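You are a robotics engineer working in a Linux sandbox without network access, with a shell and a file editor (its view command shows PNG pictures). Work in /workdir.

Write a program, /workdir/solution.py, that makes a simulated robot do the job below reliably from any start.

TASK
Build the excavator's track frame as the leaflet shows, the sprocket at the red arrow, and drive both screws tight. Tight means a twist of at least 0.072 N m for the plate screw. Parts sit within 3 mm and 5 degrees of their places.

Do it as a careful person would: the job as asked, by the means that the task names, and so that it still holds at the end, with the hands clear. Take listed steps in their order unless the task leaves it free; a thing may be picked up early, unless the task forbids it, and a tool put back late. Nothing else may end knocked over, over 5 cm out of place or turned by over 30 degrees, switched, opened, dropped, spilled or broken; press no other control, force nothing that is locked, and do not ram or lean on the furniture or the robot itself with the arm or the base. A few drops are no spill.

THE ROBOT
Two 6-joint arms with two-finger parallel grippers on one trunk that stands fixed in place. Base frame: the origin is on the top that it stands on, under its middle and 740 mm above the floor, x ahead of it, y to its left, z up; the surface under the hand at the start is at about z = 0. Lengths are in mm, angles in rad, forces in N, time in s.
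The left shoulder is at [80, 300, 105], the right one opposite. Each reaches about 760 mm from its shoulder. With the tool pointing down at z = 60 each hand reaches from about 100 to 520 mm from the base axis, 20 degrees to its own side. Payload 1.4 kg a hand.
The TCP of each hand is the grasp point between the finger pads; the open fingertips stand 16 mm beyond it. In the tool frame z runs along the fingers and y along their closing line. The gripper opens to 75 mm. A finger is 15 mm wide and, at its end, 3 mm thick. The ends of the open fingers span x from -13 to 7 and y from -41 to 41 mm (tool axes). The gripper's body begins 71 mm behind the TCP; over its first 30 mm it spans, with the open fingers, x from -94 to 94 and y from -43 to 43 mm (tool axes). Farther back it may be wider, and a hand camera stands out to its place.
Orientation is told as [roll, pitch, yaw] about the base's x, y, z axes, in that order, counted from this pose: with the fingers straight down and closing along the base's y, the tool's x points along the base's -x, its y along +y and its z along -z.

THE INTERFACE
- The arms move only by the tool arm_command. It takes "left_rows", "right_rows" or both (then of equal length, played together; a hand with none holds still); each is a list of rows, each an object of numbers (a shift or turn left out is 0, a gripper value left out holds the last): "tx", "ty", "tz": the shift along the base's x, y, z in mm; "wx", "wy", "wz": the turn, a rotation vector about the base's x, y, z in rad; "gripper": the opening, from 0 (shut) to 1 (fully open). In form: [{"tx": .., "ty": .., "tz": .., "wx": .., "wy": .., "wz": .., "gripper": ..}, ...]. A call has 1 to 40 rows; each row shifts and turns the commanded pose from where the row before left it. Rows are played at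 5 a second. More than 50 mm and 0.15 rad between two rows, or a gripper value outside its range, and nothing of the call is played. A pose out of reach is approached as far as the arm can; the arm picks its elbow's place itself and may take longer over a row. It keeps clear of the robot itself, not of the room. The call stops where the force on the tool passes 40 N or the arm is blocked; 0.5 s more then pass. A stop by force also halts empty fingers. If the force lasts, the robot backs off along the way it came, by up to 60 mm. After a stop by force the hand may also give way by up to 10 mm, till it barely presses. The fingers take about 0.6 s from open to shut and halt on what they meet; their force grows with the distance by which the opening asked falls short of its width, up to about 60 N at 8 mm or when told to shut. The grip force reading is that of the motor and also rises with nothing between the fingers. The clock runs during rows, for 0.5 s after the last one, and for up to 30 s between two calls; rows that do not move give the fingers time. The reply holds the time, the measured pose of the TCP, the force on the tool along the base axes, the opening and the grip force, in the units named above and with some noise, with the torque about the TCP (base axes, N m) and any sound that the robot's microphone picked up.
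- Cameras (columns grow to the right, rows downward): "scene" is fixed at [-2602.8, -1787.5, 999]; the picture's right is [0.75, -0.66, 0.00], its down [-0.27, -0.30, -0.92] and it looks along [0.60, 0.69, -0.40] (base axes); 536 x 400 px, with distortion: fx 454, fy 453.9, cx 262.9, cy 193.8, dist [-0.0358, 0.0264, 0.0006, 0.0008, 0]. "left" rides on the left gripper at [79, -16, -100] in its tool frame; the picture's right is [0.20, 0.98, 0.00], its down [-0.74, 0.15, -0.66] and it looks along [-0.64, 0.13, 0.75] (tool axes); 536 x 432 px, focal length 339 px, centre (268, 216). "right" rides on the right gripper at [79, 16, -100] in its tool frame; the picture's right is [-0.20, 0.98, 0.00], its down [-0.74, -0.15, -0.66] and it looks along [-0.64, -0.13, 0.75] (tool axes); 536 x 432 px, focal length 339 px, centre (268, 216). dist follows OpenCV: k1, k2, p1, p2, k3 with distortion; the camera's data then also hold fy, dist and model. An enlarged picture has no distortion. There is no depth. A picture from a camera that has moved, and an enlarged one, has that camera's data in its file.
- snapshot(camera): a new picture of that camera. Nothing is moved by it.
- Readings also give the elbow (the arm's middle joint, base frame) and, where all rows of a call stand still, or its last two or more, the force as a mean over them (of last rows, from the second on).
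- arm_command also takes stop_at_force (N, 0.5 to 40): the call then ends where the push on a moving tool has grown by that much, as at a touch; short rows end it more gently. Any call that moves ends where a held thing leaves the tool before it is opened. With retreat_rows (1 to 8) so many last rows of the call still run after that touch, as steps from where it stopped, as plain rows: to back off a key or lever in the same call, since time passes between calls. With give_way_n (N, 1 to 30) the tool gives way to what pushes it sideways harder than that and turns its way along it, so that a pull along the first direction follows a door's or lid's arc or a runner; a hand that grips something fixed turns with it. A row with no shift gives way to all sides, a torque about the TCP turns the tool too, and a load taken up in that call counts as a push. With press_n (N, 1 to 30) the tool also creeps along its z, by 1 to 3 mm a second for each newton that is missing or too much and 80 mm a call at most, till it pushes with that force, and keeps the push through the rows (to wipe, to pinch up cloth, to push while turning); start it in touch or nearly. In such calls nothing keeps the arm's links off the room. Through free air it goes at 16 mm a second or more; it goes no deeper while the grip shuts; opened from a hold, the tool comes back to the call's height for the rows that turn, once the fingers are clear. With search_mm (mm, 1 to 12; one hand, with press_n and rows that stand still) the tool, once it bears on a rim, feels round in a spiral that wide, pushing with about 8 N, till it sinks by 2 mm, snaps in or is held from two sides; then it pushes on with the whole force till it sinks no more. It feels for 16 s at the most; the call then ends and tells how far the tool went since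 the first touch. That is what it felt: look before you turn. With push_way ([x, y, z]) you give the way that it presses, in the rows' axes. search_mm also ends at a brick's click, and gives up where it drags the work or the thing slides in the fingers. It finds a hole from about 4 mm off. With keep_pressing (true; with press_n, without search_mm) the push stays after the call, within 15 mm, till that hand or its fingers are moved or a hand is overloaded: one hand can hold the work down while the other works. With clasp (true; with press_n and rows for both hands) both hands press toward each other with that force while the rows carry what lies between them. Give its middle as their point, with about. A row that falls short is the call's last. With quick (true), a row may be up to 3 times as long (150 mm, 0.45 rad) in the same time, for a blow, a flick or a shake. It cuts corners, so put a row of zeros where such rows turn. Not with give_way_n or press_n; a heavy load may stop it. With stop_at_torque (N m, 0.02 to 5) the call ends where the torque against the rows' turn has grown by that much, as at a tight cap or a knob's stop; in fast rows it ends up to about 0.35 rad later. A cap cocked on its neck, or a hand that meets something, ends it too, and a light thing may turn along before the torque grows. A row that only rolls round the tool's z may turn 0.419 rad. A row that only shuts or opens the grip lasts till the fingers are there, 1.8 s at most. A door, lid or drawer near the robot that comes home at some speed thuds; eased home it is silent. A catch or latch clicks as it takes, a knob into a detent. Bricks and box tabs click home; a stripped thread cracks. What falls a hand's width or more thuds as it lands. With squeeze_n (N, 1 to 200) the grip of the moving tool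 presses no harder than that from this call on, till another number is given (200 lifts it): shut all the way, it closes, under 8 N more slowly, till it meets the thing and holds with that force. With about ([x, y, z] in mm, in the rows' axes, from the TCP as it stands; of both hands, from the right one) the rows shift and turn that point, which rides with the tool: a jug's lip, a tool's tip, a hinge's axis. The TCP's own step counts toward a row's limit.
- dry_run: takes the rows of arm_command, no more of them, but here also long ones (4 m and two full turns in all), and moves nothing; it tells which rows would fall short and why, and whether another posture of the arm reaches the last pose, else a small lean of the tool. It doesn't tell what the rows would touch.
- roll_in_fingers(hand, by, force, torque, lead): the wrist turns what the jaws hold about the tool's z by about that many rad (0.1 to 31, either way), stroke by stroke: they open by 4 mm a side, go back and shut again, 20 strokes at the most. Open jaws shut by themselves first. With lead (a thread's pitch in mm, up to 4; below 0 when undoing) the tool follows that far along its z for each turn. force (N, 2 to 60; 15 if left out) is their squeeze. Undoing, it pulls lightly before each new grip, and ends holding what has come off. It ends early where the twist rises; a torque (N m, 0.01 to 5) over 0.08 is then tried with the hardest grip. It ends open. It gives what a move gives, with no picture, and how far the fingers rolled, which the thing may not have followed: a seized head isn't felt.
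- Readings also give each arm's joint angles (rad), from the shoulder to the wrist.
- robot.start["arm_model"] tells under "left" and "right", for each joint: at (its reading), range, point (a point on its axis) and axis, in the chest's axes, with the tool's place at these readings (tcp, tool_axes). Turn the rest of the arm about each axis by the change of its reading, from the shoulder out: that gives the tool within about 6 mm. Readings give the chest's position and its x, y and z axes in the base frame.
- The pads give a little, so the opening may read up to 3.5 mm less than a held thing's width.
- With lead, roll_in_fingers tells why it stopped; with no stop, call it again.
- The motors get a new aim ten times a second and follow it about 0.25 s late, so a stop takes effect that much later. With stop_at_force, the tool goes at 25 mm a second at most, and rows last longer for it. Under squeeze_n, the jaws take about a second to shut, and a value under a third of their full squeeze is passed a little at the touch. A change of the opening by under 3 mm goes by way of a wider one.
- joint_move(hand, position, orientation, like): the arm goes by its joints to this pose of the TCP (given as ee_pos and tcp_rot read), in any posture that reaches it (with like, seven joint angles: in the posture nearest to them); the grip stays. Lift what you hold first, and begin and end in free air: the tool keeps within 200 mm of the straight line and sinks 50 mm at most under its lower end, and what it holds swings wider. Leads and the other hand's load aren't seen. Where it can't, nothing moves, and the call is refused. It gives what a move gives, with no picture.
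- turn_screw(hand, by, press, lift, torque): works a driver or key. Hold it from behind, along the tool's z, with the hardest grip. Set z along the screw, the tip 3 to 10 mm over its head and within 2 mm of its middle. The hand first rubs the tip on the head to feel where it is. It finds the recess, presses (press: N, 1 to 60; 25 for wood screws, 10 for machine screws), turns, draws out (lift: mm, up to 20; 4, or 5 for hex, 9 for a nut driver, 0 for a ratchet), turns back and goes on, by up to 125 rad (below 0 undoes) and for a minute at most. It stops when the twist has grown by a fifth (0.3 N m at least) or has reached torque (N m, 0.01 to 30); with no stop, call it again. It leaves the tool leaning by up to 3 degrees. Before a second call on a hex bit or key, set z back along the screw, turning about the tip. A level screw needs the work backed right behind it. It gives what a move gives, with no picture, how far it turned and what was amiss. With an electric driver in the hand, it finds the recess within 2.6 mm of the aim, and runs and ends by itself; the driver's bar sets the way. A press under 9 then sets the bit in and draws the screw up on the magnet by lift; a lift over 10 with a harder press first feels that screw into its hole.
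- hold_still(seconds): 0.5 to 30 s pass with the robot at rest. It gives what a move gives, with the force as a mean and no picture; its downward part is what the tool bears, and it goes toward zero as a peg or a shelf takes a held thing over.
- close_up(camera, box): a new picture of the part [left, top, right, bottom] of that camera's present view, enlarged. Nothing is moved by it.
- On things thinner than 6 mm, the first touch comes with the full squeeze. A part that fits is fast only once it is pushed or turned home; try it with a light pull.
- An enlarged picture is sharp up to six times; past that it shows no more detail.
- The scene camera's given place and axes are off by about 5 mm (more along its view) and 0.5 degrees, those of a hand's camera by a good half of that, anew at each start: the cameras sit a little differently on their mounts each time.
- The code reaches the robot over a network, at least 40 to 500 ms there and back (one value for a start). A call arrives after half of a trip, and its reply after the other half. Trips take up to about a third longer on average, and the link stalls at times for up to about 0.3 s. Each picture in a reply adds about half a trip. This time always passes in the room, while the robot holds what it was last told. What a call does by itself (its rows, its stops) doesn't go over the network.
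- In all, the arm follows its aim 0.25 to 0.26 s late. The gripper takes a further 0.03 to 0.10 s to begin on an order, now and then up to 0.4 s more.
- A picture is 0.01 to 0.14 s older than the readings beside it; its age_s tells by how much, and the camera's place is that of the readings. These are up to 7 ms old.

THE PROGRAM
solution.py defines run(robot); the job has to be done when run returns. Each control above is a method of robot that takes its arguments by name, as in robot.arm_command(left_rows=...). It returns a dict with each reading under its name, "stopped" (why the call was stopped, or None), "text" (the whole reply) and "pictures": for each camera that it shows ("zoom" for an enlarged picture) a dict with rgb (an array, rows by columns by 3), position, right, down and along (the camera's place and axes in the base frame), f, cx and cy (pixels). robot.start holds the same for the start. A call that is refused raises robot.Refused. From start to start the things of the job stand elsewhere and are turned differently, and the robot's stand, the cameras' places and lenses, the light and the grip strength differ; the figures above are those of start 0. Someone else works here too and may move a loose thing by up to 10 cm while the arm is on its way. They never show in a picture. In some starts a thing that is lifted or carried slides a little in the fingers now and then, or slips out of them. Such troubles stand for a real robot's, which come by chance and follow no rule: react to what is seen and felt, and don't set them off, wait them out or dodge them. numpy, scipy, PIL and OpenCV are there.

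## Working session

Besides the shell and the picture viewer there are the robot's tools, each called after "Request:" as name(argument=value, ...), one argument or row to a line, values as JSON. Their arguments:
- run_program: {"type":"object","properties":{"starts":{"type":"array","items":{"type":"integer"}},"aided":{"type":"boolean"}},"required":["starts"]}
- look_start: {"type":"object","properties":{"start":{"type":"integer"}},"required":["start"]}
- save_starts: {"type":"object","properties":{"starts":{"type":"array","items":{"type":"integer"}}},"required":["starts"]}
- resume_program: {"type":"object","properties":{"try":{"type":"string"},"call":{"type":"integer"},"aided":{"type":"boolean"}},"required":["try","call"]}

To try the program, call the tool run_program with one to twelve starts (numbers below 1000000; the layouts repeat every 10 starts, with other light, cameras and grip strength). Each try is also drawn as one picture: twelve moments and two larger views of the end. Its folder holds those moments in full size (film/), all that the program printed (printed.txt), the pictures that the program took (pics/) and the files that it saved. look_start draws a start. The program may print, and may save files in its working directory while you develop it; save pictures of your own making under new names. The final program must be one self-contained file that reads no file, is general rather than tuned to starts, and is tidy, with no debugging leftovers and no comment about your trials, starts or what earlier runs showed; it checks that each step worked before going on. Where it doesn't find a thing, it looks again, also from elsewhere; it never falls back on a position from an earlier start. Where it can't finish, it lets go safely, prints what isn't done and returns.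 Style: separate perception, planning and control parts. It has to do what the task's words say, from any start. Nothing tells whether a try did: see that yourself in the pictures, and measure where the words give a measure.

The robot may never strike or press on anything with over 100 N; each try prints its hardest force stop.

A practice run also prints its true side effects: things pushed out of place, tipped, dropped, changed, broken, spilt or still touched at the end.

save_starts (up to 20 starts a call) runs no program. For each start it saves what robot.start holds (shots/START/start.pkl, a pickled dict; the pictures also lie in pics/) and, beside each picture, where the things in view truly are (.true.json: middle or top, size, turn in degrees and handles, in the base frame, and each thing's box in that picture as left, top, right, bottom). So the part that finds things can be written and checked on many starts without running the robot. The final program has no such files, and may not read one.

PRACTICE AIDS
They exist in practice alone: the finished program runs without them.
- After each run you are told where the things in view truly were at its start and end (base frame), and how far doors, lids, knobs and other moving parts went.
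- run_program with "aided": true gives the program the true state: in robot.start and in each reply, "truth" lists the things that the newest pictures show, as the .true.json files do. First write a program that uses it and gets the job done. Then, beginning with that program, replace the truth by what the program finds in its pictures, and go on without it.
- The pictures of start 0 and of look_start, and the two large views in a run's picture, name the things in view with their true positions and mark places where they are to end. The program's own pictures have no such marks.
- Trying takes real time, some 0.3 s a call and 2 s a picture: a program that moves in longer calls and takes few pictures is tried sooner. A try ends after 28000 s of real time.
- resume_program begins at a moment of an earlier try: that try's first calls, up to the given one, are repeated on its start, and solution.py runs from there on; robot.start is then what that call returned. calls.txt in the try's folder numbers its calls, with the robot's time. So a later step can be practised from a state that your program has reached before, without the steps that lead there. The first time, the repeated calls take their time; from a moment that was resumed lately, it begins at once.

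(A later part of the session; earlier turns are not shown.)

```bash
cd /workdir; cat src/d_fit.py src/f_plan.py
```

```text
from b_shapes import *
from c_arm import *
# ======================================================================================================
# Perception: fitting the known shapes to pictures
# ======================================================================================================

PICTURE_SIZE = np.array([536, 432])


class View:
    """A picture from a hand's camera, with what is needed to tell where that camera really was."""

    def __init__(self, picture, arm, q, opening):
        self.rgb = picture["rgb"]
        self.f = picture["f"]
        self.centre = np.array([picture["cx"], picture["cy"]]) - 0.5
        self.arm, self.opening = arm, opening
        self.posture = arm.posture(q)
        self.reading = read_camera(picture) @ inverse(arm.given_mount)
        lab = cv2.cvtColor(self.rgb.astype(np.float32) / 255, cv2.COLOR_RGB2Lab) * np.float32([1, 1.3, 1.3])
        self.lab = cv2.GaussianBlur(lab, (0, 0), 0.7)
        self.gripper = gripper_solids(round(opening))
        self.update()

    def update(self):
        """Places the camera by the arm's present calibration."""
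        self.tool = self.arm.real(self.posture, self.reading)
        self.camera = self.tool @ self.arm.camera_on_tool
        self.eye = self.camera[:3, 3]

    def pixels(self, points):
        local = (np.asarray(points, float) - self.eye) @ self.camera[:3, :3]
        return local[..., :2] / np.maximum(local[..., 2:], 1.0) * self.f + self.centre

    def rays(self, pixels):
        flat = (np.asarray(pixels, float) - self.centre) / self.f
        return unit(np.concatenate([flat, np.ones_like(flat[..., :1])], -1) @ self.camera[:3, :3].T)

    def on_level(self, pixels, z):
        rays = self.rays(pixels)
        return self.eye + rays * (z - self.eye[2]) / np.minimum(rays[..., 2:], -1e-3)

    def in_picture(self, pixels, border=3):
        return np.all((pixels > border) & (pixels < np.array(self.rgb.shape[1::-1]) - 1 - border), -1)

    def in_sight(self, points, others=(), margin=0.7):
        """Which points lie in the picture, hidden neither by the gripper nor by the other (shape, pose) things."""
        seen = self.in_picture(self.pixels(points))
        for solids, place in [(self.gripper, self.tool)] + [(shape.solids, place) for shape, place in others]:
            back = inverse(place)
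            seen &= unhidden(apply(back, points), apply(back, self.eye), solids, margin)
        return seen

    def outline(self, shape, place, others=()):
        """The shape's edge points as seen here: their places in the room and the picture, and their normals."""
        edges = shape.edges(apply(inverse(place), self.eye))
        points, tangents = apply(place, edges[:, :3]), edges[:, 3:] @ place[:3, :3].T
        if shape is not FINGERTIPS:
            seen = self.in_sight(points, others)
            points, tangents = points[seen], tangents[seen]
        pixels = self.pixels(points)
        return points, pixels, unit(self.pixels(points + 0.1 * tangents) - pixels)[:, ::-1] * (1, -1)

    def edge_peaks(self, pixels, normals, reach):
        """Along each normal: the offsets of the colour steps, and their strengths."""
        offsets = np.arange(-reach - 2, reach + 3)
        tangents = normals[:, ::-1] * (1, -1)
        grid = (pixels[:, None, None] + normals[:, None, None] * offsets[:, None, None]
                + tangents[:, None, None] * np.array([-1.3, 0, 1.3])[:, None])
        colours = cv2.remap(self.lab, grid.reshape(len(pixels), -1, 2).astype(np.float32), None, cv2.INTER_LINEAR,
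                            borderMode=cv2.BORDER_REPLICATE).reshape(len(pixels), len(offsets), 3, 3).mean(2)
        slope = np.linalg.norm(colours[:, 2:] - colours[:, :-2], axis=2) / 2
        before, at, after = slope[:, :-2], slope[:, 1:-1], slope[:, 2:]
        peak = (at >= before) & (at > after) & (at > 0.6)
        between = (before - after) / np.minimum(2 * (before - 2 * at + after), -1e-9)
        return offsets[2:-2] + np.where(peak, between, 0), np.where(peak, at, 0)

    @cached_property
    def edge_field(self):
        """Edge strength and direction at each pixel, as the two parts of a doubled angle."""
        lab = cv2.GaussianBlur(self.lab, (0, 0), 0.8)
        gx, gy = cv2.Sobel(lab, -1, 1, 0) / 8, cv2.Sobel(lab, -1, 0, 1) / 8
        xx, yy, xy = (gx * gx).sum(2), (gy * gy).sum(2), (gx * gy).sum(2)
        gain = 1 / (xx + yy + 1.5 ** 2)
        return [cv2.GaussianBlur(part * gain, (0, 0), 1.0) for part in (xx - yy, 2 * xy)]

    def match(self, pixels, normals, reach):
        """How well these edge points meet the picture's edges at each shift of up to reach pixels."""
        size = 2 * reach + 1
        pixels = pixels.round().astype(int)
        corner = pixels.min(0)
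        span = pixels.max(0) - corner + 1
        total = np.zeros((size, size), np.float32)
        weights = (normals[:, 0] ** 2 - normals[:, 1] ** 2, 2 * normals[:, 0] * normals[:, 1])
        for part, weight in zip(self.edge_field, weights):
            kernel = np.zeros(span[::-1], np.float32)
            np.add.at(kernel, tuple((pixels - corner).T[::-1]), weight)
            window = cv2.warpAffine(part, np.float32([[1, 0, reach - corner[0]], [0, 1, reach - corner[1]]]),
                                    tuple(int(n) for n in span + size - 1), flags=cv2.INTER_NEAREST)
            total += cv2.matchTemplate(window, kernel, cv2.TM_CCORR)
        return total / len(pixels)


@dataclass
class Fit:
    pose: np.ndarray
    share: float = 0.0
    count: int = 0
    information: np.ndarray = None


def search(view, shape, guess, reach, turns=(0.0,), scales=(1.0,), others=(), level=False):
    """The pose within reach (mm) of the guess at which the shape's edges best meet the picture's.

    The guess is swung about the camera, or with level it slides over the table; it is tried at each turn about
    the line of sight (the upright, with level) and at each scale.
    """
    points = view.outline(shape, guess, others)[0]
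    if len(points) < 10:
        return guess, 0.0
    middle = points.mean(0)
    sight = middle - view.eye
    reach = int(np.ceil(reach * view.f / norm(sight)))
    best = (guess, -1.0)
    for angle, scale in itertools.product(turns, scales):
        centre = view.eye + sight / scale
        tried = shifted(turned_about(middle, turn((UP if level else unit(sight)) * angle)) @ guess, centre - middle)
        points, pixels, normals = view.outline(shape, tried, others)
        if len(points) < 10:
            continue
        scores = view.match(pixels, normals, reach)
        row, column = np.unravel_index(scores.argmax(), scores.shape)
        if scores[row, column] > best[1]:
            pixel = view.pixels(centre) + (column - reach, row - reach)
            move = (pose(view.on_level(pixel, centre[2]) - centre) if level
                    else turned_about(view.eye, turn_between(unit(sight), view.rays(pixel))))
            best = (move @ tried, float(scores[row, column]))
    return best


def refine(views, shape, guess, spread, others=(), widths=(4, 2.5, 1.5, 1, 0.8), expected=None):
    """Draws the shape's edges onto those in the pictures.

    spread tells how far (shifts and turns along the room's axes) the pose may lie from the expected one.
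    """
    expected = guess if expected is None else expected
    prior = np.diag(1 / np.square(spread)) if np.ndim(spread) == 1 else np.linalg.inv(spread)
    place = guess
    for width in widths:
        rows, misses, strengths = [], [], []
        for view in views:
            points, pixels, normals = view.outline(shape, place, others)
            if not len(points):
                continue
            offsets, strength = view.edge_peaks(pixels, normals, int(2.5 * width) + 1)
            liking = np.sqrt(np.minimum(strength, 10)) * np.exp(-offsets ** 2 / (2 * (1.5 * width) ** 2))
            chosen = np.arange(len(points)), liking.argmax(1)
            local = (points - view.eye) @ view.camera[:3, :3]
            pull = np.column_stack([normals, -(normals * local[:, :2]).sum(1) / local[:, 2]])
            pull = (pull * view.f / local[:, 2:]) @ view.camera[:3, :3].T
            rows.append(np.hstack([pull, np.cross(points - place[:3, 3], pull)]))
            misses.append(offsets[chosen])
            strengths.append(strength[chosen])
        if not rows:
            return Fit(guess, information=prior)
        jacobian, miss, strength = np.vstack(rows), np.concatenate(misses), np.concatenate(strengths)
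        away, step = difference(place, expected), np.zeros(6)
        for _ in range(5):
            weight = np.minimum(strength, 3) / 3 / (1 + ((miss - jacobian @ step) / (0.7 * width + 0.3)) ** 2) ** 2
            information = jacobian.T @ (jacobian * weight[:, None])
            step = np.linalg.solve(information + prior, jacobian.T @ (weight * miss) - prior @ away)
        place = nudged(place, step)
    met = (np.abs(miss - jacobian @ step) < 1.2) & (strength > 0)
    return Fit(place, float(met.mean()), int(met.sum()), information)


def fit_sheet_freely(view, shape, guess, others=()):
    """The pose of the frame or the plate in a picture of an arm whose calibration can't be trusted yet."""
    spread = [20] * 3 + [0.1] * 3
    guess = search(view, shape, guess, 10 + 0.16 * norm(guess[:3, 3] - view.eye), np.radians(np.arange(-9, 10, 1.5)),
                   (0.9, 0.95, 1, 1.05, 1.1), others)[0]
    guess = refine([view], shape, guess, spread, others, (5, 3, 2, 1.2)).pose
    guess = search(view, shape, guess, 6, np.radians([-1, 0, 1]), (0.98, 1, 1.02), others)[0]
    return refine([view], shape, guess, spread, others, (3, 2, 1.2, 0.8, 0.8))


def fit_lying(views, shape, guess, reach, turns, others=()):
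    """The pose of a thing that rests level near the guess, searched in the first picture and refined in all."""
    guess = search(views[0], shape, guess, reach, turns, others=others, level=True)[0]
    return refine(views, shape, guess, [5, 5, 1.0, 0.006, 0.006, 0.1], others)


def fit_held(view, shape, guess):
    """The pose of a part between the fingers, where it may have slid or swung about their closing line."""
    across = view.tool[:3, 1]
    spread = np.zeros((6, 6))
    spread[:3, :3] = 2.0 ** 2 * np.eye(3) - (2.0 ** 2 - 0.5 ** 2) * np.outer(across, across)
    spread[3:, 3:] = 0.02 ** 2 * np.eye(3) + 0.04 ** 2 * np.outer(across, across) + np.outer(guess[:3, 2], guess[:3, 2])
    best = None
    for swing in (0, -0.15, 0.15, -0.3, 0.3):
        swung = turned_about(apply(guess, UP * shape.height * 0.7), turn(across * swing)) @ guess
        found = search(view, shape, swung, 5, (0.0,))[0]
        fit = refine([view], shape, found, spread, widths=(5, 3.5, 2.5, 1.5, 1, 0.8),
                     expected=pose(found[:3, 3], swung[:3, :3]))
        if best is None or fit.share > best.share + 0.03:
            best = fit
        if best.share > 0.8:
            break
    return best


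def fit_fingertips(view):
    """The tool's pose as a picture of its open fingertips shows it."""
    guess = search(view, FINGERTIPS, view.tool, 10, np.radians([-1, 0, 1]), np.arange(0.92, 1.09, 0.02))[0]
    return refine([view], FINGERTIPS, guess, [10] * 3 + [0.006] * 3, widths=(2, 1.2, 0.8, 0.8))


def sighting_noise(view, shape, fit):
    """The covariance of a thing's pose as found in one picture: of the fit, the shape's model and the arm's play."""
    centre = fit.pose[:3, 3]
    lever = np.eye(6)
    lever[:3, 3:] = np.cross(centre - apply(view.tool, (0, 0, -130)), np.eye(3)).T
    play = lever @ np.diag(np.square([0.25] * 3 + [0.002] * 3)) @ lever.T
    depth = np.r_[(centre - view.eye) * 0.15 / shape.radius, 0, 0, 0]
    lean = np.diag(np.square([0, 0, 0] + [0.4 / shape.radius] * 3))
    return np.linalg.inv(fit.information + 1e-4 * np.eye(6)) + play + np.outer(depth, depth) + lean


def learn(arm, shape, sightings, level=0.0, known=None):
    """Improves the arm's calibration by (view, fit) sightings of one thing that stands upright at that level.

    known is its pose where the other arm has measured it.
    Returns the thing's pose, and for each sighting how many standard deviations of it stay unexplained.
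    """
    seen = [inverse(view.camera) @ fit.pose for view, fit in sightings]
    whiten = [np.linalg.inv(np.linalg.cholesky(sighting_noise(view, shape, fit))) for view, fit in sightings]
    last = sightings[-1][1].pose
    place = flat_pose(last[0, 3], last[1, 3], yaw_of(last), level) if known is None else known
    free = np.eye(6)[:, [0, 1, 5]] * (known is None)
    before, count = arm.errors.copy(), len(arm.errors)
    for attempt in range(6):
        normal, gradient, unexplained = np.eye(count + 3) * 1e-6, np.zeros(count + 3), []
        normal[:count, :count] += arm.certainty
        gradient[:count] = arm.certainty @ (before - arm.errors)
        for (view, fit), relative, white in zip(sightings, seen, whiten):
            view.update()
            fit.pose = view.camera @ relative
            miss = white @ difference(place, fit.pose)
            jacobian = white @ np.hstack([arm.sensitivity(view.posture, view.tool, fit.pose[:3, 3]), -free])
            unexplained.append(norm(miss) / 6 ** 0.5)
            weight = 1 / (1 + (unexplained[-1] / 2.5) ** 2) if attempt > 1 else 1.0
            normal += weight * jacobian.T @ jacobian
            gradient += weight * jacobian.T @ miss
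        if attempt < 5:
            step = np.linalg.solve(normal, gradient)
            arm.errors, place = arm.errors + step[:count], nudged(place, free @ step[count:])
    arm.certainty = np.linalg.inv(np.linalg.inv(normal)[:count, :count])
    return place, np.array(unexplained)
from d_fit import *
# ======================================================================================================
# Planning: room for the arm, its ways, its grasps and the places to look from
# ======================================================================================================

TRAVEL_LEVEL = 75.0
ROOMY = 25.0
FOLDED = np.array([0.0, -0.3, 1.5, 1.48, np.pi / 2, 0.0])
FINGER_BALLS = np.array([(-3.5, 1.7, 14, 2), (3, 1.7, 14, 2), (-12, 2.3, 6, 2.5), (-4, 2.3, 6, 2.5), (3, 2.3, 6, 2.5),
                         (-17, 4, -8, 4), (-7, 4, -8, 4), (2, 4, -8, 4), (-20, 8, -24, 9), (-3, 8, -24, 9),
                         (-26, 13, -44, 14), (-7, 13, -44, 14)])
BODY_BALLS = np.array([(x, y, -79, 23) for x in (-52, -16) for y in (-62, -21, 21, 62)]
                      + [(-66, 0, -92, 28), (-43, 0, -118, 44), (-43, 0, -165, 40), (25, 0, -115, 24),
                         (76, -14, -108, 26), (76, 14, -108, 26)], float)
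LINK_BALLS = [(1, 0.6, 32), (2, 0, 40), (2, 0.25, 32), (2, 0.5, 32), (2, 0.75, 32), (3, 0, 40), (4, 0, 38)]


def arm_balls(arm, q, opening, load=()):
    """Balls (x, y, z, radius) that fill the fingers, the load (given in the tool's frame), the hand and the arm."""
    reading, points, _ = arm.forward(q + arm.errors[arm.OFFSET])
    base = arm.base_error()
    fingers = [(FINGER_BALLS + (0, opening / 2, 0, 0)) * (1, side, 1, 1) for side in (-1, 1)]
    hand = np.vstack(fingers + [np.reshape(load, (-1, 4)), BODY_BALLS])
    links = [(*apply(base, points[i] + part * (points[i + 1] - points[i])), radius) for i, part, radius in LINK_BALLS]
    return np.vstack([np.column_stack([apply(base @ reading, hand[:, :3]), hand[:, 3]]), links])


def clearance(balls, columns):
    """The least gap between the balls and upright columns (x, y, radius, top) or, behind the fingers, the table."""
    across = np.hypot(balls[:, :1] - columns[:, 0], balls[:, 1:2] - columns[:, 1]) - columns[:, 2]
    above = balls[:, 2:3] - columns[:, 3]
    gaps = np.where((across > 0) & (above > 0), np.hypot(across, above), np.maximum(across, above)) - balls[:, 3:]
    large = balls[balls[:, 3] > 20]
    return float(min(gaps.min(), (large[:, 2] - large[:, 3]).min()))


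def plan_way(arm, start, goal, opening, columns, load=()):
    """Joint readings to pass through on the way to the goal, and the least gap on that way."""
    def gap(a, b):
        least = np.inf
        for part in np.linspace(0, 1, int(np.abs(b - a).max() / 0.06) + 3)[1:-1]:
            balls = arm_balls(arm, a + part * (b - a), opening, load)
            least = min(least, clearance(balls, columns), (balls[:, 2] - balls[:, 3]).min() - 15)
        return least

    def drawn_in(q, part):
        return q + part * (FOLDED - q) * (0, 1, 1, 1, 1, 0)

    ends = [min(clearance(arm_balls(arm, q, opening, load), columns), ROOMY) for q in (start, goal)]
    ways = [[], [drawn_in((start + goal) / 2, 0.4)], [drawn_in(start, 0.5), drawn_in(goal, 0.5)],
            [drawn_in(start, 1), drawn_in(goal, 1)]]
    ways += [[drawn_in(start, 1), np.r_[azimuth, FOLDED[1:5], roll], drawn_in(goal, 1)]
             for azimuth, roll in ((start[0], goal[5]), (goal[0], start[5]), (start[0], 0), (goal[0], 0))]
    best = None
    for way in ways:
        way = way + [goal]
        least = min(gap(a, b) for a, b in zip([start] + way, way))
        if best is None or least > best[1] + 2:
            best = way, least
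        if least > 0.7 * min(ends):
            break
    return best


@dataclass
class Grasp:
    """A way to hold a thing: the tool's pose on it, and how good that is."""
    tool: np.ndarray
    tilt: float
    gap: float
    merit: float


def tips_at(point, rotation):
    return pose(np.asarray(point) - rotation @ FINGERTIP, rotation)


def raised_to(tool, level):
    """The tool's pose straight above, with the fingertips at that level."""
    return shifted(tool, (level - apply(tool, FINGERTIP)[2]) * UP)


def judge_grasp(arm, tool, tilt, opening, columns, lift=TRAVEL_LEVEL):
    """The grasp with its merit, or None where the arm can't come straight down to it from the lift level."""
    low = arm.solve(tool)
    high = None if low is None else arm.solve(raised_to(tool, lift), low)
    if high is None:
        return None
    gap = min(clearance(arm_balls(arm, low + part * (high - low), opening), columns) for part in (0, 0.3, 1))
    slack = min(np.minimum(q - arm.low, arm.high - q).min() for q in (low, high))
    return Grasp(tool, tilt, gap, min(gap, 6) * 2 + min(gap, 15) * 0.5 - 14 * abs(tilt) - 1.2 * abs(low[5])
                 + 10 * min(slack, 0.15))


def plan_grasps(arm, point, opening, columns, tilts=(0, 0.15, 0.3, 0.45, 0.6, -0.2, -0.4), yaws=None):
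    """The grasps with the fingertips at that point, best first."""
    yaws = arm.azimuth(point) + np.radians(np.arange(-120, 121, 15)) if yaws is None else yaws
    grasps = [judge_grasp(arm, tips_at(point, hand_rotation(yaw, tilt)), tilt, opening, columns)
              for tilt in tilts for yaw in yaws]
    return sorted(filter(None, grasps), key=lambda grasp: -grasp.merit)


def aimed_at(arm, point, rotation, distance, rise=0.3):
    """The tool's pose that has the point at that distance, in the part of the picture that the fingers leave free."""
    camera = pose(rotation=rotation) @ arm.mount
    return pose(point - camera[:3, 3] - distance * unit(camera[:3, 2] - rise * camera[:3, 1]), rotation)


def plan_views(arm, points, columns, margin, distances=(170, 230, 320), lowest=TRAVEL_LEVEL):
    """Joint readings from which the camera looks at one of the points with room to spare, from many sides."""
    views = []
    turns = itertools.product(np.radians([0, -35, 35, -70, 70, -105, 105]), (0, 0.25, 0.5, -0.3), (0, -0.45, 0.45))
    for index, ((yaw, tilt, roll), distance) in enumerate(itertools.product(turns, distances)):
        point = points[index % len(points)]
        rotation = hand_rotation(arm.azimuth(point) + yaw, tilt) @ turn((roll, 0, 0))
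        tool = aimed_at(arm, point, rotation, distance)
        q = arm.solve(tool, margin=0.06) if apply(tool, FINGERTIP)[2] > lowest else None
        if q is not None and clearance(arm_balls(arm, q, 0), columns) > margin:
            eye = apply(tool, arm.mount[:3, 3])
            line = np.linspace(point, eye, 12)[3:]
            if clearance(np.column_stack([line, np.full(len(line), 21)]), columns) > -10:
                views.append((q, point))
    return views


def most_telling(arm, views, work, count):
    """The few of these (q, point) views of one thing that best pin the tool down in the working postures."""
    size = len(arm.errors)

    def lesson(q, point):
        tool = arm.real_at(q)
        distance = norm(apply(tool, arm.mount[:3, 3]) - point)
        rows = np.hstack([arm.sensitivity(arm.posture(q), tool, point), -np.eye(6)[:, [0, 1, 5]]])
        rows /= np.r_[[0.003 * distance] * 3, [0.005] * 3][:, None]
        return rows.T @ rows

    def concern(q):
        tool = arm.real_at(q)
        rows = arm.sensitivity(arm.posture(q), tool, tool[:3, 3])[2:5] * np.array([[1], [150], [150]])
        return np.pad(rows.T @ rows, (0, 3))

    lessons, concerns = [lesson(*view) for view in views], sum(concern(q) for q in work)
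    certainty, chosen = np.pad(arm.certainty, (0, 3)) + 1e-6 * np.eye(size + 3), []
    for _ in range(min(count, len(views))):
        best = min(set(range(len(views))) - set(chosen),
                   key=lambda i: np.trace(np.linalg.solve(certainty + lessons[i], concerns)))
        certainty = certainty + lessons[best]
        chosen.append(best)
    return sorted((views[i] for i in chosen), key=lambda view: view[0][5])


def working_postures(arm):
    """A spread of the postures in which the arm picks things up."""
    inward = -np.sign(arm.base[1])
    tools = [tips_at(arm.base + radius * heading(azimuth * inward) + 10 * UP, hand_rotation(azimuth * inward + yaw, tilt))
             for azimuth in (-0.6, 0.3, 1.2) for radius, tilt in ((170, 0), (300, 0), (420, 0), (500, 0.35))
             for yaw in (-1, 0, 1)]
    return [q for q in map(arm.solve, tools) if q is not None]
```

```bash
cd /workdir; cat src/g_hand.py src/h_job.py dev/dv.py dev/sh.py
```

```text
from f_plan import *
# ======================================================================================================
# Control: one hand
# ======================================================================================================

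ROW_KEYS = ("tx", "ty", "tz", "wx", "wy", "wz")
STILL = np.zeros(6)


class Hand:
    """Moves one arm in the room's true coordinates, and takes its pictures."""

    def __init__(self, robot, side):
        self.robot, self.side = robot, side
        self.arm = ArmModel(robot.start, side)
        self.focal = robot.start["pictures"][side]["f"]
        self.take(robot.start)

    def take(self, reply):
        self.reply = reply
        self.q = read_joints(reply, self.side)
        self.read = read_tool(reply, self.side)
        self.opening = reply[self.side + "_opening"]
        self.force = np.array(reply[self.side + "_contact_force"])
        return reply

    @property
    def tool(self):
        return self.arm.real(self.arm.posture(self.q), self.read)

    def play(self, steps, opening=None, **options):
        """Plays rows of shifts and turns; returns why they were stopped, or None."""
        rows = [dict(zip(ROW_KEYS, map(float, step))) for step in steps]
        if opening is not None:
            rows[0]["gripper"] = float(np.clip(opening / FULL_OPENING, 0, 1))
        for first in range(0, len(rows), 40):
            reply = self.take(self.robot.arm_command(**{self.side + "_rows": rows[first:first + 40]}, **options))
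            if reply["stopped"]:
                return reply["stopped"]
        return None

    def follow(self, readings, opening=None, **options):
        """Goes through poses that are given as the motors will read them."""
        return self.play([difference(b, a) for a, b in zip([self.read] + readings, readings)], opening, **options)

    def swing(self, way, opening=None, pace=1.0):
        """Goes through these joint readings with all joints moving evenly."""
        readings = []
        for start, goal in zip([self.q] + way, way):
            samples = [self.arm.forward(q)[0] for q in np.linspace(start, goal, 9)]
            steps = np.array([difference(b, a) for a, b in zip(samples, samples[1:])])
            longest = np.maximum(np.linalg.norm(steps[:, :3], axis=1) / 40, np.linalg.norm(steps[:, 3:], axis=1) / 0.12)
            count = int(8 * longest.max() / pace) + 1
            readings += [self.arm.forward(q)[0] for q in np.linspace(start, goal, count + 1)[1:]]
        return self.follow(readings + readings[-1:] * 2, opening)

    def reading_for(self, tool):
        q = self.arm.solve(tool, self.q, margin=-0.1)
        return self.arm.reading(self.arm.posture(self.q if q is None else q), tool)

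    def line(self, tool, stride=20.0, opening=None, **options):
        """Goes to a pose in a straight line, by stride mm a row."""
        whole = difference(self.reading_for(tool), self.read)
        count = int(max(norm(whole[:3]) / stride, norm(whole[3:]) / min(0.12, 0.01 * stride))) + 1
        return self.play([whole / count] * count, opening, **options)

    def miss(self, tool, point=FINGERTIP):
        """How far the given point of the tool is from where that pose has it."""
        return apply(tool, point) - apply(self.tool, point)

    def settle(self, tool, point=FINGERTIP, within=0.4, tries=8):
        """Works against friction and sag until the given point of the tool is where that pose has it."""
        target = self.reading_for(tool)
        for _ in range(tries):
            step, off = difference(target, self.read), norm(self.miss(tool, point))
            if off < within and norm(step[3:]) < 0.008:
                break
            self.play([step * (0.8 if off > 2 else 0.6)])
        return norm(self.miss(tool, point))

    def lower(self, tool, point=FINGERTIP, stride=3.0, lean=6.0):
        """Sinks straight down to a pose in short steps, steering by the readings.

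        It gives up once lean mm of commanded way have brought it no deeper, and takes that push back.
        Returns the height that is left.
        """
        target, pushed = self.reading_for(tool), 0.0
        while (left := -self.miss(tool, point)[2]) > 0.4:
            if pushed > lean:
                self.play([np.r_[0, 0, 0.7 * pushed, 0, 0, 0]])
                break
            step = 0.7 * difference(target, self.read)
            step[:2] = np.clip(step[:2], -1.5, 1.5)
            step[2] = -min(max(0.8 * left, 0.8), stride)
            self.play([step])
            pushed = max(0.0, pushed - step[2] - 1.3 * (left + self.miss(tool, point)[2]))
        return left

    def grip(self, opening, squeeze=None):
        options = {} if squeeze is None else {"squeeze_n": squeeze}
        return self.play([STILL], opening, **options)

    def rest(self, seconds=0.5):
        self.take(self.robot.hold_still(seconds=seconds))

    def look(self, point=None, width=None):
        """A picture; given a point of the room, one that shows about width mm around it."""
        local = None if point is None else apply(inverse(self.tool @ self.arm.camera_on_tool), point)
        zoom = 1 if point is None else min(6.0, PICTURE_SIZE[1] * local[2] / self.focal / width)
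        if zoom < 1.05:
            reply, camera = self.robot.snapshot(camera=self.side), self.side
        else:
            half = PICTURE_SIZE / zoom / 2
            middle = np.clip(local[:2] / local[2] * self.focal + PICTURE_SIZE / 2, half, PICTURE_SIZE - half)
            box = [float(n) for n in np.r_[middle - half, middle + half]]
            reply, camera = self.robot.close_up(camera=self.side, box=box), "zoom"
        view = View(reply["pictures"][camera], self.arm, self.q, self.opening)
        self.read = view.reading
        return view
from g_hand import *
# ======================================================================================================
# The job
# ======================================================================================================


class Setback(Exception):
    """A step did not work out."""


@dataclass(eq=False)
class Thing:
    shape: object
    pose: np.ndarray


@dataclass
class Seat:
    """Where on the frame a part belongs, and how high the pin is that it goes over."""
    shape: Turned
    at: tuple
    level: float
    entry: float

    @property
    def pose(self):
        return flat_pose(*self.at, z=self.level)


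SEATS = ([Seat(BUSH, at, SHEET, AXLE_TOP) for at in AXLES]
         + [Seat(shape, at, SHEET + FLANGE, AXLE_TOP) for shape, at in zip((SPROCKET, IDLER), AXLES)]
         + [Seat(TRACK_ROLLER, at, SHEET, PIN_TOP) for at in TRACK_PINS]
         + [Seat(CARRIER_ROLLER, at, SHEET, PIN_TOP) for at in CARRIER_PINS])


def upright(part, point, axis=UP):
    """The part's pose with its foot at the point, turned as little as possible to stand along the axis."""
    return pose(point, turn_between(part[:3, 2], axis) @ part[:3, :3])


class Job:
    def __init__(self, robot):
        self.right, self.left = Hand(robot, "right"), Hand(robot, "left")
        self.frame = self.plate = None
        self.loose, self.filled = [], []
        self.fixed = np.zeros((0, 4))

    def mounted(self):
        return [(seat.shape, self.frame @ seat.pose) for seat in self.filled]

    def columns(self, without=None):
        """All that stands on the table as upright columns, except for the one at the given point."""
        things = [(thing.shape, thing.pose) for thing in self.loose] + self.mounted()
        columns = [(*place[:2, 3], shape.radius, place[2, 3] + shape.height) for shape, place in things]
        columns += [(*apply(self.frame, (pin.x, pin.y, 0))[:2], pin.radius, pin.top + 2) for pin in FRAME.solids]
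        columns = np.array(columns)
        if without is not None:
            columns = columns[np.linalg.norm(columns[:, :2] - without[:2], axis=1) > 3]
        return np.vstack([columns, self.fixed])

    def travel(self, hand, q, opening=None, load=()):
        way, gap = plan_way(hand.arm, hand.q, q, hand.opening if opening is None else opening, self.columns(), load)
        print('   way', len(way), round(gap))
        if stopped := hand.swing(way, opening):
            raise Setback(stopped)

    def calibrate(self, hand, shape, place, count, margin, known=None):
        points = [apply(place, (x, 0, 5)) for x in (0, -50, 50, 20, -20)]
        views = plan_views(hand.arm, points, self.columns(), margin)
        sightings = []
        for q, point in most_telling(hand.arm, views, working_postures(hand.arm), count):
            self.travel(hand, q, 0)
            hand.rest()
            view = hand.look(point, 240)
            fit = fit_sheet_freely(view, shape, place)
            if fit.share > 0.7:
                sightings.append((view, fit))
        place, unexplained = learn(hand.arm, shape, sightings, place[2, 3], known)
        print('calib', len(views), unexplained, place[:3, 3], np.degrees(hand.arm.errors[:21]), hand.arm.errors[21:27])
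        return place

    def pick(self, hand, thing):
        shape = thing.shape
        opening = shape.grip_width + 14
        point = apply(thing.pose, UP * shape.grip_level)
        grasp = plan_grasps(hand.arm, point, opening, self.columns(point))[0]
        rotation = grasp.tool[:3, :3]
        self.travel(hand, hand.arm.solve(raised_to(grasp.tool, TRAVEL_LEVEL)), opening)
        for height, reach in ((45, 20), (6, 4)):
            above = raised_to(tips_at(point, rotation), thing.pose[2, 3] + shape.height + height)
            hand.line(above, 12)
            hand.settle(above, within=0.4 if height < 10 else 3)
            view = hand.look(point, 2 * (shape.radius + reach) + 25)
            fit = fit_lying([view], shape, thing.pose, reach, shape.turns)
            print('   seen', shape.name, fit.pose[:3, 3], round(fit.share, 2), 'tilt', grasp.tilt, 'gap', round(grasp.gap))
            thing.pose = upright(fit.pose, fit.pose[:3, 3])
            point = apply(thing.pose, UP * shape.grip_level)
        hand.lower(tips_at(point, rotation))
        print('   miss', hand.miss(tips_at(point, rotation)))
        held = inverse(hand.tool) @ thing.pose
        held[1, 3] = 0
        hand.grip(0, 30)
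        print('   opening', hand.opening, hand.reply[hand.side + '_grasp_force'])
        self.loose.remove(thing)
        hand.line(raised_to(hand.tool, TRAVEL_LEVEL), 10)
        return held, grasp.tilt

    def mount(self, hand, seat, held, tilt):
        shape = seat.shape
        opening = shape.grip_width + 8
        point = apply(self.frame, (*seat.at, seat.level + shape.grip_level))
        grasp = plan_grasps(hand.arm, point, opening, self.columns(point), (tilt,))[0]
        self.travel(hand, hand.arm.solve(raised_to(grasp.tool, TRAVEL_LEVEL)))
        tool = grasp.tool

        def aim(level):
            return upright(tool @ held, apply(self.frame, (*seat.at, level)), self.frame[:3, 2]) @ inverse(held)

        for height in (14, 3):
            target = aim(seat.entry + height)
            hand.line(target, 8)
            hand.settle(target, held[:3, 3], within=0.4 if height < 10 else 1.5)
            close = hand.look(apply(hand.tool @ held, UP * shape.height / 3), 2 * shape.radius + 36)
            fit = fit_held(close, shape, close.tool @ held)
            print('   held', apply(inverse(held) @ inverse(close.tool), fit.pose[:3, 3]), np.degrees(turn_of(inverse(close.tool) @ fit.pose @ inverse(held))), round(fit.share, 2))
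            held = inverse(close.tool) @ fit.pose
            others = self.mounted() + [(shape, fit.pose)]
            fit = fit_lying([hand.look(), close], FRAME, self.frame, 8, np.radians([-1.5, 0, 1.5]), others)
            print('   frame', fit.pose[:3, 3], np.degrees(turn_of(fit.pose)), round(fit.share, 2), fit.count, 'off', apply(inverse(fit.pose), apply(hand.tool, held[:3, 3])) - (*seat.at, seat.entry))
            self.frame = fit.pose
        hand.settle(aim(seat.entry + 2), held[:3, 3])
        left = hand.lower(aim(seat.entry - 5), held[:3, 3], 2.0)
        if left < 1:
            left = hand.lower(aim(seat.level + 0.5), held[:3, 3], 5.0)
        print('   left', left, hand.miss(aim(seat.level), held[:3, 3]))
        hand.grip(opening)
        hand.line(raised_to(hand.tool, 55), 8)
        self.filled.append(seat)
        hand.look(point, 90)
        hand.line(raised_to(hand.tool, TRAVEL_LEVEL))

    def place_plate(self):
        hand, opening = self.right, 72
        seat = pose(POST_TOP * UP)
        options = []
        for end in (0, np.pi):
            for tilt in (0, 0.15, -0.15):
                hold = tips_at((0, 0, -2), hand_rotation(end, tilt))
                pair = [judge_grasp(hand.arm, place @ hold, tilt, opening, self.columns(), lift)
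                        for place, lift in ((self.plate, 40), (self.frame @ seat, 50))]
                print(end, tilt, [p and (round(p.gap), round(p.merit)) for p in pair])
                if all(pair):
                    options.append((sum(grasp.merit for grasp in pair), hold))
        hold = max(options, key=lambda option: option[0])[1]
        self.travel(hand, hand.arm.solve(raised_to(self.plate @ hold, 60)), opening)
        for level in (40, 24):
            above = raised_to(self.plate @ hold, level)
            hand.line(above, 10)
            hand.settle(above, within=0.6)
            fit = fit_lying([hand.look()], PLATE, self.plate, 10, np.radians(np.arange(-3, 4)))
            print('   plate', fit.pose[:3, 3], np.degrees(turn_of(fit.pose)), round(fit.share, 2), fit.count)
            self.plate = fit.pose
        hand.lower(self.plate @ hold)
        held = inverse(hand.tool) @ self.plate
        hand.grip(0, 60)
        print('   opening', hand.opening)
        hand.line(raised_to(hand.tool, 55), 6)

        def aim(level, aside=0.0):
            return self.frame @ pose((0, aside, level)) @ inverse(held)

        self.travel(hand, hand.arm.solve(aim(55, 75)))
        frames = []
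        for aside in (75, -75):
            hand.line(aim(48, aside), 15)
            hand.rest()
            view = hand.look()
            fit = refine([view], PLATE, search(view, PLATE, view.tool @ held, 4, np.radians([-2, -1, 0, 1, 2]))[0], [3] * 3 + [0.04] * 3)
            print('   held', difference(inverse(view.tool) @ fit.pose, held) * [1, 1, 1, 57, 57, 57], round(fit.share, 2), fit.count)
            held = inverse(view.tool) @ fit.pose
            fit = fit_lying([view], FRAME, self.frame, 8, np.radians([-1.5, 0, 1.5]), self.mounted() + [(PLATE, fit.pose)])
            print('   frame', fit.pose[:3, 3], np.degrees(turn_of(fit.pose)), round(fit.share, 2), fit.count)
            frames.append(fit.pose)
        self.frame = nudged(frames[0], difference(frames[1], frames[0]) / 2)
        hand.line(aim(44), 10)
        hand.settle(aim(AXLE_TOP + 3), held[:3, 3])
        hand.look()
        left = hand.lower(aim(POST_TOP), held[:3, 3], 2.0)
        print('   left', left, difference(aim(POST_TOP), hand.tool) * [1, 1, 1, 57, 57, 57])
        hand.look()
        hand.grip(opening)
        hand.line(raised_to(hand.tool, TRAVEL_LEVEL), 8)
        fit = fit_lying([hand.look()], PLATE, self.frame @ seat, 8, np.radians([-1.5, 0, 1.5]))
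        print('   plate', fit.pose[:3, 3], np.degrees(turn_of(fit.pose)), round(fit.share, 2), fit.count)
        self.plate = fit.pose

    def set_screw(self, hand, post, held, tilt):
        point = apply(self.plate, (*post, SCREW.grip_level))
        grasp = plan_grasps(hand.arm, point, 18, self.columns(point), (tilt,))[0]
        self.travel(hand, hand.arm.solve(raised_to(grasp.tool, TRAVEL_LEVEL)))
        tool = grasp.tool

        def aim(level):
            return upright(tool @ held, apply(self.plate, (*post, level)), self.plate[:3, 2]) @ inverse(held)

        for height in (12, 2.5):
            target = aim(PLATE_THICKNESS + height)
            hand.line(target, 8)
            hand.settle(target, held[:3, 3], within=0.4 if height < 10 else 1.5)
            close = hand.look(apply(hand.tool @ held, UP * 3), 40)
            fit = fit_held(close, SCREW, close.tool @ held)
            print('   held', apply(inverse(held) @ inverse(close.tool), fit.pose[:3, 3]), np.degrees(turn_of(inverse(close.tool) @ fit.pose @ inverse(held))), round(fit.share, 2))
            held = inverse(close.tool) @ fit.pose
            fit = fit_lying([hand.look(), close], PLATE, self.plate, 8, np.radians([-1.5, 0, 1.5]), [(SCREW, fit.pose)])
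            print('   plate', fit.pose[:3, 3], np.degrees(turn_of(fit.pose)), round(fit.share, 2), fit.count, 'off', apply(inverse(fit.pose), apply(hand.tool, held[:3, 3])) - (*post, 4))
            self.plate = fit.pose
        hand.settle(aim(PLATE_THICKNESS + 1.5), held[:3, 3], within=0.3)
        left = hand.lower(aim(-2), held[:3, 3], 1.5, 3)
        print('   left', left, hand.miss(aim(0), held[:3, 3]))
        hand.look(apply(hand.tool @ held, UP * 3), 40)
        self.held = held
import sys; sys.path[:0]=['/workdir/src','/workdir/dev']
from h_job import *
import pickle,time
np.set_printoptions(suppress=True,precision=2,linewidth=200)
LOG=[]
_look=Hand.look
def look(self,point=None,width=None,tag=''):
    v=_look(self,point,width); tag=tag or sys._getframe(1).f_code.co_name; LOG.append(dict(tag=tag,side=self.side,rgb=v.rgb,f=v.f,centre=v.centre,read_tool=v.reading,q=self.q.copy(),opening=v.opening,errors=self.arm.errors.copy(),mount=self.arm.mount,truth=getattr(self.robot,'truth',None),t=self.reply['time'])); return v
Hand.look=look
_take=Hand.take
def take(self,reply):
    extra=[l for l in reply['text'].split('\n') if not l.startswith(('left_','right_','chest','time')) and 'joints allow' not in l and 'of its own' not in l and l!='taken']
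    if extra or reply['stopped']: print('  !',self.side,reply['time'],reply['stopped'],extra)
    return _take(self,reply)
Hand.take=take
class Spy:
    def __init__(s,robot): s._r=robot; s.start=robot.start; s.Refused=robot.Refused; s.truth=robot.start.get('truth'); s.n=0
    def __getattr__(s,k):
        f=getattr(s._r,k)
        def g(**kw):
            o=f(**kw); s.n+=1
            if o.get('truth'): s.truth=o['truth']
            return o
        return g
def save(robot,**k): pickle.dump(dict(start=robot.start,pics=LOG,**k),open('log.pkl','wb'))
def true(robot,name,near=None):
    ts=[t for t in robot.truth if t['name']==name]
    if near is not None: ts.sort(key=lambda t:norm(np.array(t['centre'][:2])-near[:2]))
    return ts[0] if ts else None
def tpose(t): return flat_pose(t['centre'][0],t['centre'][1],np.radians(t['yaw']),t['foot_top_z'][0])
def view_of(d,k,arm=None):
    p=d['pics'][k]
    if arm is None:
        arm=ArmModel(d['start'],p['side']); arm.mount=p['mount']; arm.errors=p['errors']
    cam=p['read_tool']@arm.given_mount
    return View(dict(rgb=p['rgb'],f=p['f'],cx=p['centre'][0]+.5,cy=p['centre'][1]+.5,position=cam[:3,3],right=cam[:3,0],down=cam[:3,1],along=cam[:3,2]),arm,p['q'],p['opening'])
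def tipped(start,side):
    arm=ArmModel(start,side); v=View(start['pictures'][side],arm,read_joints(start,side),75); f=fit_fingertips(v)
    arm.mount=shifted(arm.mount,FINGERTIP-apply(inverse(v.tool)@f.pose,FINGERTIP)); return arm
def loadrun(r): return pickle.load(open(f'/workdir/runs/{r}/log.pkl','rb'))
def overlay(v,things,k=1,others=()):
    im=cv2.resize(v.rgb,None,fx=k,fy=k,interpolation=cv2.INTER_CUBIC)
    for (s,p),c in zip(things,itertools.cycle([(0,255,0),(255,0,255),(0,255,255),(255,60,0)])):
        for u in v.outline(s,p,others)[1]: cv2.circle(im,tuple(np.round((u+0.5)*k-0.5).astype(int)),0 if k<2 else 1,c,-1)
    return im
def show(H,tag=''):
    T=H.tool; print(tag,'t',H.reply['time'],'pos',T[:3,3],'z',T[:3,2],'F',H.force,'open',H.opening,'grip',H.reply[H.side+'_grasp_force'])

TRACE=[]
_play=Hand.play
def play(self,steps,opening=None,**o):
    a=self.tool; r=_play(self,steps,opening,**o); TRACE.append(dict(by=sys._getframe(1).f_code.co_name,side=self.side,t=self.reply['time'],n=getattr(self.robot,'n',0),cmd=np.sum(steps,0),did=difference(self.tool,a),tip=apply(self.tool,FINGERTIP),F=self.force,op=self.opening,q=self.q,tool=self.tool)); return r
Hand.play=play
def save(robot,**k): pickle.dump(dict(start=robot.start,pics=LOG,trace=TRACE,**k),open('log.pkl','wb'))
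def true_columns(layout,skip=()):
    C=[(0,0,52,70),(0,0,25,900),(60,300,45,130),(60,-300,45,130)]
    for t in layout:
        if 'size' not in t or t['name'] in ('plate rest','track frame') or any(t is s for s in skip): continue
        T=tpose(t); a,b,h=t['size']; top=t['foot_top_z'][1]
        if a<60: C.append((*t['centre'][:2],a/2*(1.3 if 'electric' in t['name'] else 1),top)); continue
        for x in np.arange(-a/2+8,a/2,16):
            for y in np.arange(-b/2+8,b/2,16):
                p=apply(T,(x,y,0)); C.append((p[0],p[1],10,min(top,(y+b/2+8)*1.4) if 'leaflet' in t['name'] else top))
    return np.array(C,float)
LAY=pickle.load(open('/workdir/dev/layouts.pkl','rb'))
SH={s.name:s for s in (BUSH,TRACK_ROLLER,CARRIER_ROLLER,IDLER,SPROCKET,SCREW)}
def aided_job(robot,k):
    J=Job(robot); L=LAY[k]
    for h in (J.left,J.right): h.arm=tipped(robot.start,h.side)
    J.frame=tpose([t for t in L if t['name']=='track frame'][0]); J.plate=tpose([t for t in L if t['name']=='side plate'][0])
    parts=[t for t in L if t['name'] in SH]; J.loose=[Thing(SH[t['name']],tpose(t)) for t in parts]; J.fixed=true_columns(L,parts)
    return J
def checkpoint(J,name):
    robot=J.right.robot; J.right.robot=J.left.robot=None; r=(J.right.reply,J.left.reply); J.right.reply=J.left.reply=None
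    pickle.dump((J,robot.start),open(f'ck_{name}.pkl','wb')); J.right.robot=J.left.robot=robot; J.right.reply,J.left.reply=r; print('checkpoint',name,robot.n)
def restore(robot,path):
    J,start=pickle.load(open('/workdir/runs/'+path,'rb')); now=robot.start; robot.start=start
    for h in (J.left,J.right): h.robot=robot; h.take(now)
    for t in J.loose+J.filled: t.shape=SH[t.shape.name]
    return J
import sys
from dv import *; from mont import mont
d=loadrun(sys.argv[1]); a=sys.argv[2] if len(sys.argv)>2 else ':'
n=len(d['pics']); ks=[]
for part in a.split(','):
    if ':' in part: ks+=list(range(n))[slice(*[int(x) if x else None for x in part.split(':')])]
    elif part.lstrip('-').isdigit(): ks.append(int(part)%n)
    else: ks+=[k for k in range(n) if d['pics'][k]['tag'].startswith(part)]
cols=int(sys.argv[3]) if len(sys.argv)>3 else 4; sc=float(sys.argv[4]) if len(sys.argv)>4 else 0.7
mont([d['pics'][k]['rgb'] for k in ks],'/tmp/a.png',cols,sc,[f"{k} {d['pics'][k]['tag']}" for k in ks])
```

```bash
cd /workdir; cat runs/014_start20/printed.txt; cat runs/014_start20/calls.txt | tail -40; cd dev; python sh.py 014_start20 : 4 0.7
```

```text
0 0 [(-3, -8), (10, 15)]
0 0.15 [(-3, -10), None]
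0 -0.15 [(-3, -10), (10, 14)]
3.141592653589793 0 [(-3, -7), (9, 17)]
3.141592653589793 0.15 [(-3, -9), (10, 15)]
3.141592653589793 -0.15 [(-2, -8), (7, 14)]
   way 1 45
   plate [ 441.22 -186.41   14.65] [  0.02  -0.09 -93.5 ] 0.95 241
   plate [ 441.46 -186.37   14.99] [  0.14  -0.09 -93.47] 0.96 222
   opening 55.6
   way 1 38
   held [-0.72 -0.26  0.78 -0.04 -0.1   0.05] 0.94 181
   frame [ 255.47 -177.97   -0.15] [  0.14  -0.15 -95.62] 0.89 115
   held [ 0.04 -0.03 -0.09  0.17  0.03  0.03] 0.94 181
   frame [ 254.66 -177.41    0.27] [  0.03  -0.11 -95.6 ] 0.95 104
   left 0.06902722986803056 [-0.43 -0.19 -0.07 -0.04 -0.04  0.12]
   plate [ 254.38 -178.27   30.14] [  0.45  -0.4  -95.52] 0.94 236
checkpoint plate 51
{'name': 'side plate', 'centre': [248.0, -178.0, 31.0], 'size': [268.0, 56.0, 4.0], 'yaw': -95.0, 'tilt': 2, 'foot_top_z': [28.0, 34.0]}
   way 1 51
   seen plate screw [ 522.39 -353.91   -0.  ] 0.0 tilt 0.15 gap 24
   seen plate screw [ 517.18 -352.99   -0.  ] 0.07 tilt 0.15 gap 24
   miss [ 0.06  0.12 -0.17]
   opening 0.0 31.7
   way 1 48
   held [ 6.46  3.18 -2.41] [  0.03  17.09 -14.2 ] 0.29
   plate [ 255.21 -178.14   29.38] [  1.24  -1.24 -95.67] 0.94 247 off [ 5.1  -7.76 10.19]
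   held [ 3.83 -0.01 -1.07] [-2.1   9.12 -5.41] 0.24
   plate [ 253.87 -177.3    29.19] [  1.45  -1.42 -95.42] 0.94 231 off [ 2.33 -2.82  1.5 ]
   left -0.26157380368976035 [ 0.3  -0.75  2.26]
None
checkpoint screw 99
486 528.9 s arm_command
487 529.8 s arm_command
488 530.7 s arm_command
489 531.6 s arm_command
490 531.8 s close_up
491 532.9 s arm_command
492 533.8 s arm_command
493 534.7 s arm_command
494 535.6 s arm_command
495 536.5 s arm_command
496 537.4 s arm_command
497 539.1 s arm_command
498 541.2 s arm_command
499 544.4 s arm_command
500 545.7 s arm_command
501 545.9 s close_up
502 546.2 s snapshot
503 547.9 s arm_command
504 548.8 s arm_command
505 549.7 s arm_command
506 550.6 s arm_command
507 551.5 s arm_command
508 552.4 s arm_command
509 552.6 s close_up
510 553.0 s snapshot
511 554.2 s arm_command
512 555.1 s arm_command
513 556.1 s arm_command
514 557.0 s arm_command
515 557.9 s arm_command
516 558.8 s arm_command
517 559.7 s arm_command
518 560.6 s arm_command
519 561.5 s arm_command
520 562.4 s arm_command
521 563.3 s arm_command
522 564.2 s arm_command
523 565.1 s arm_command
524 566.0 s arm_command
525 566.2 s close_up
```

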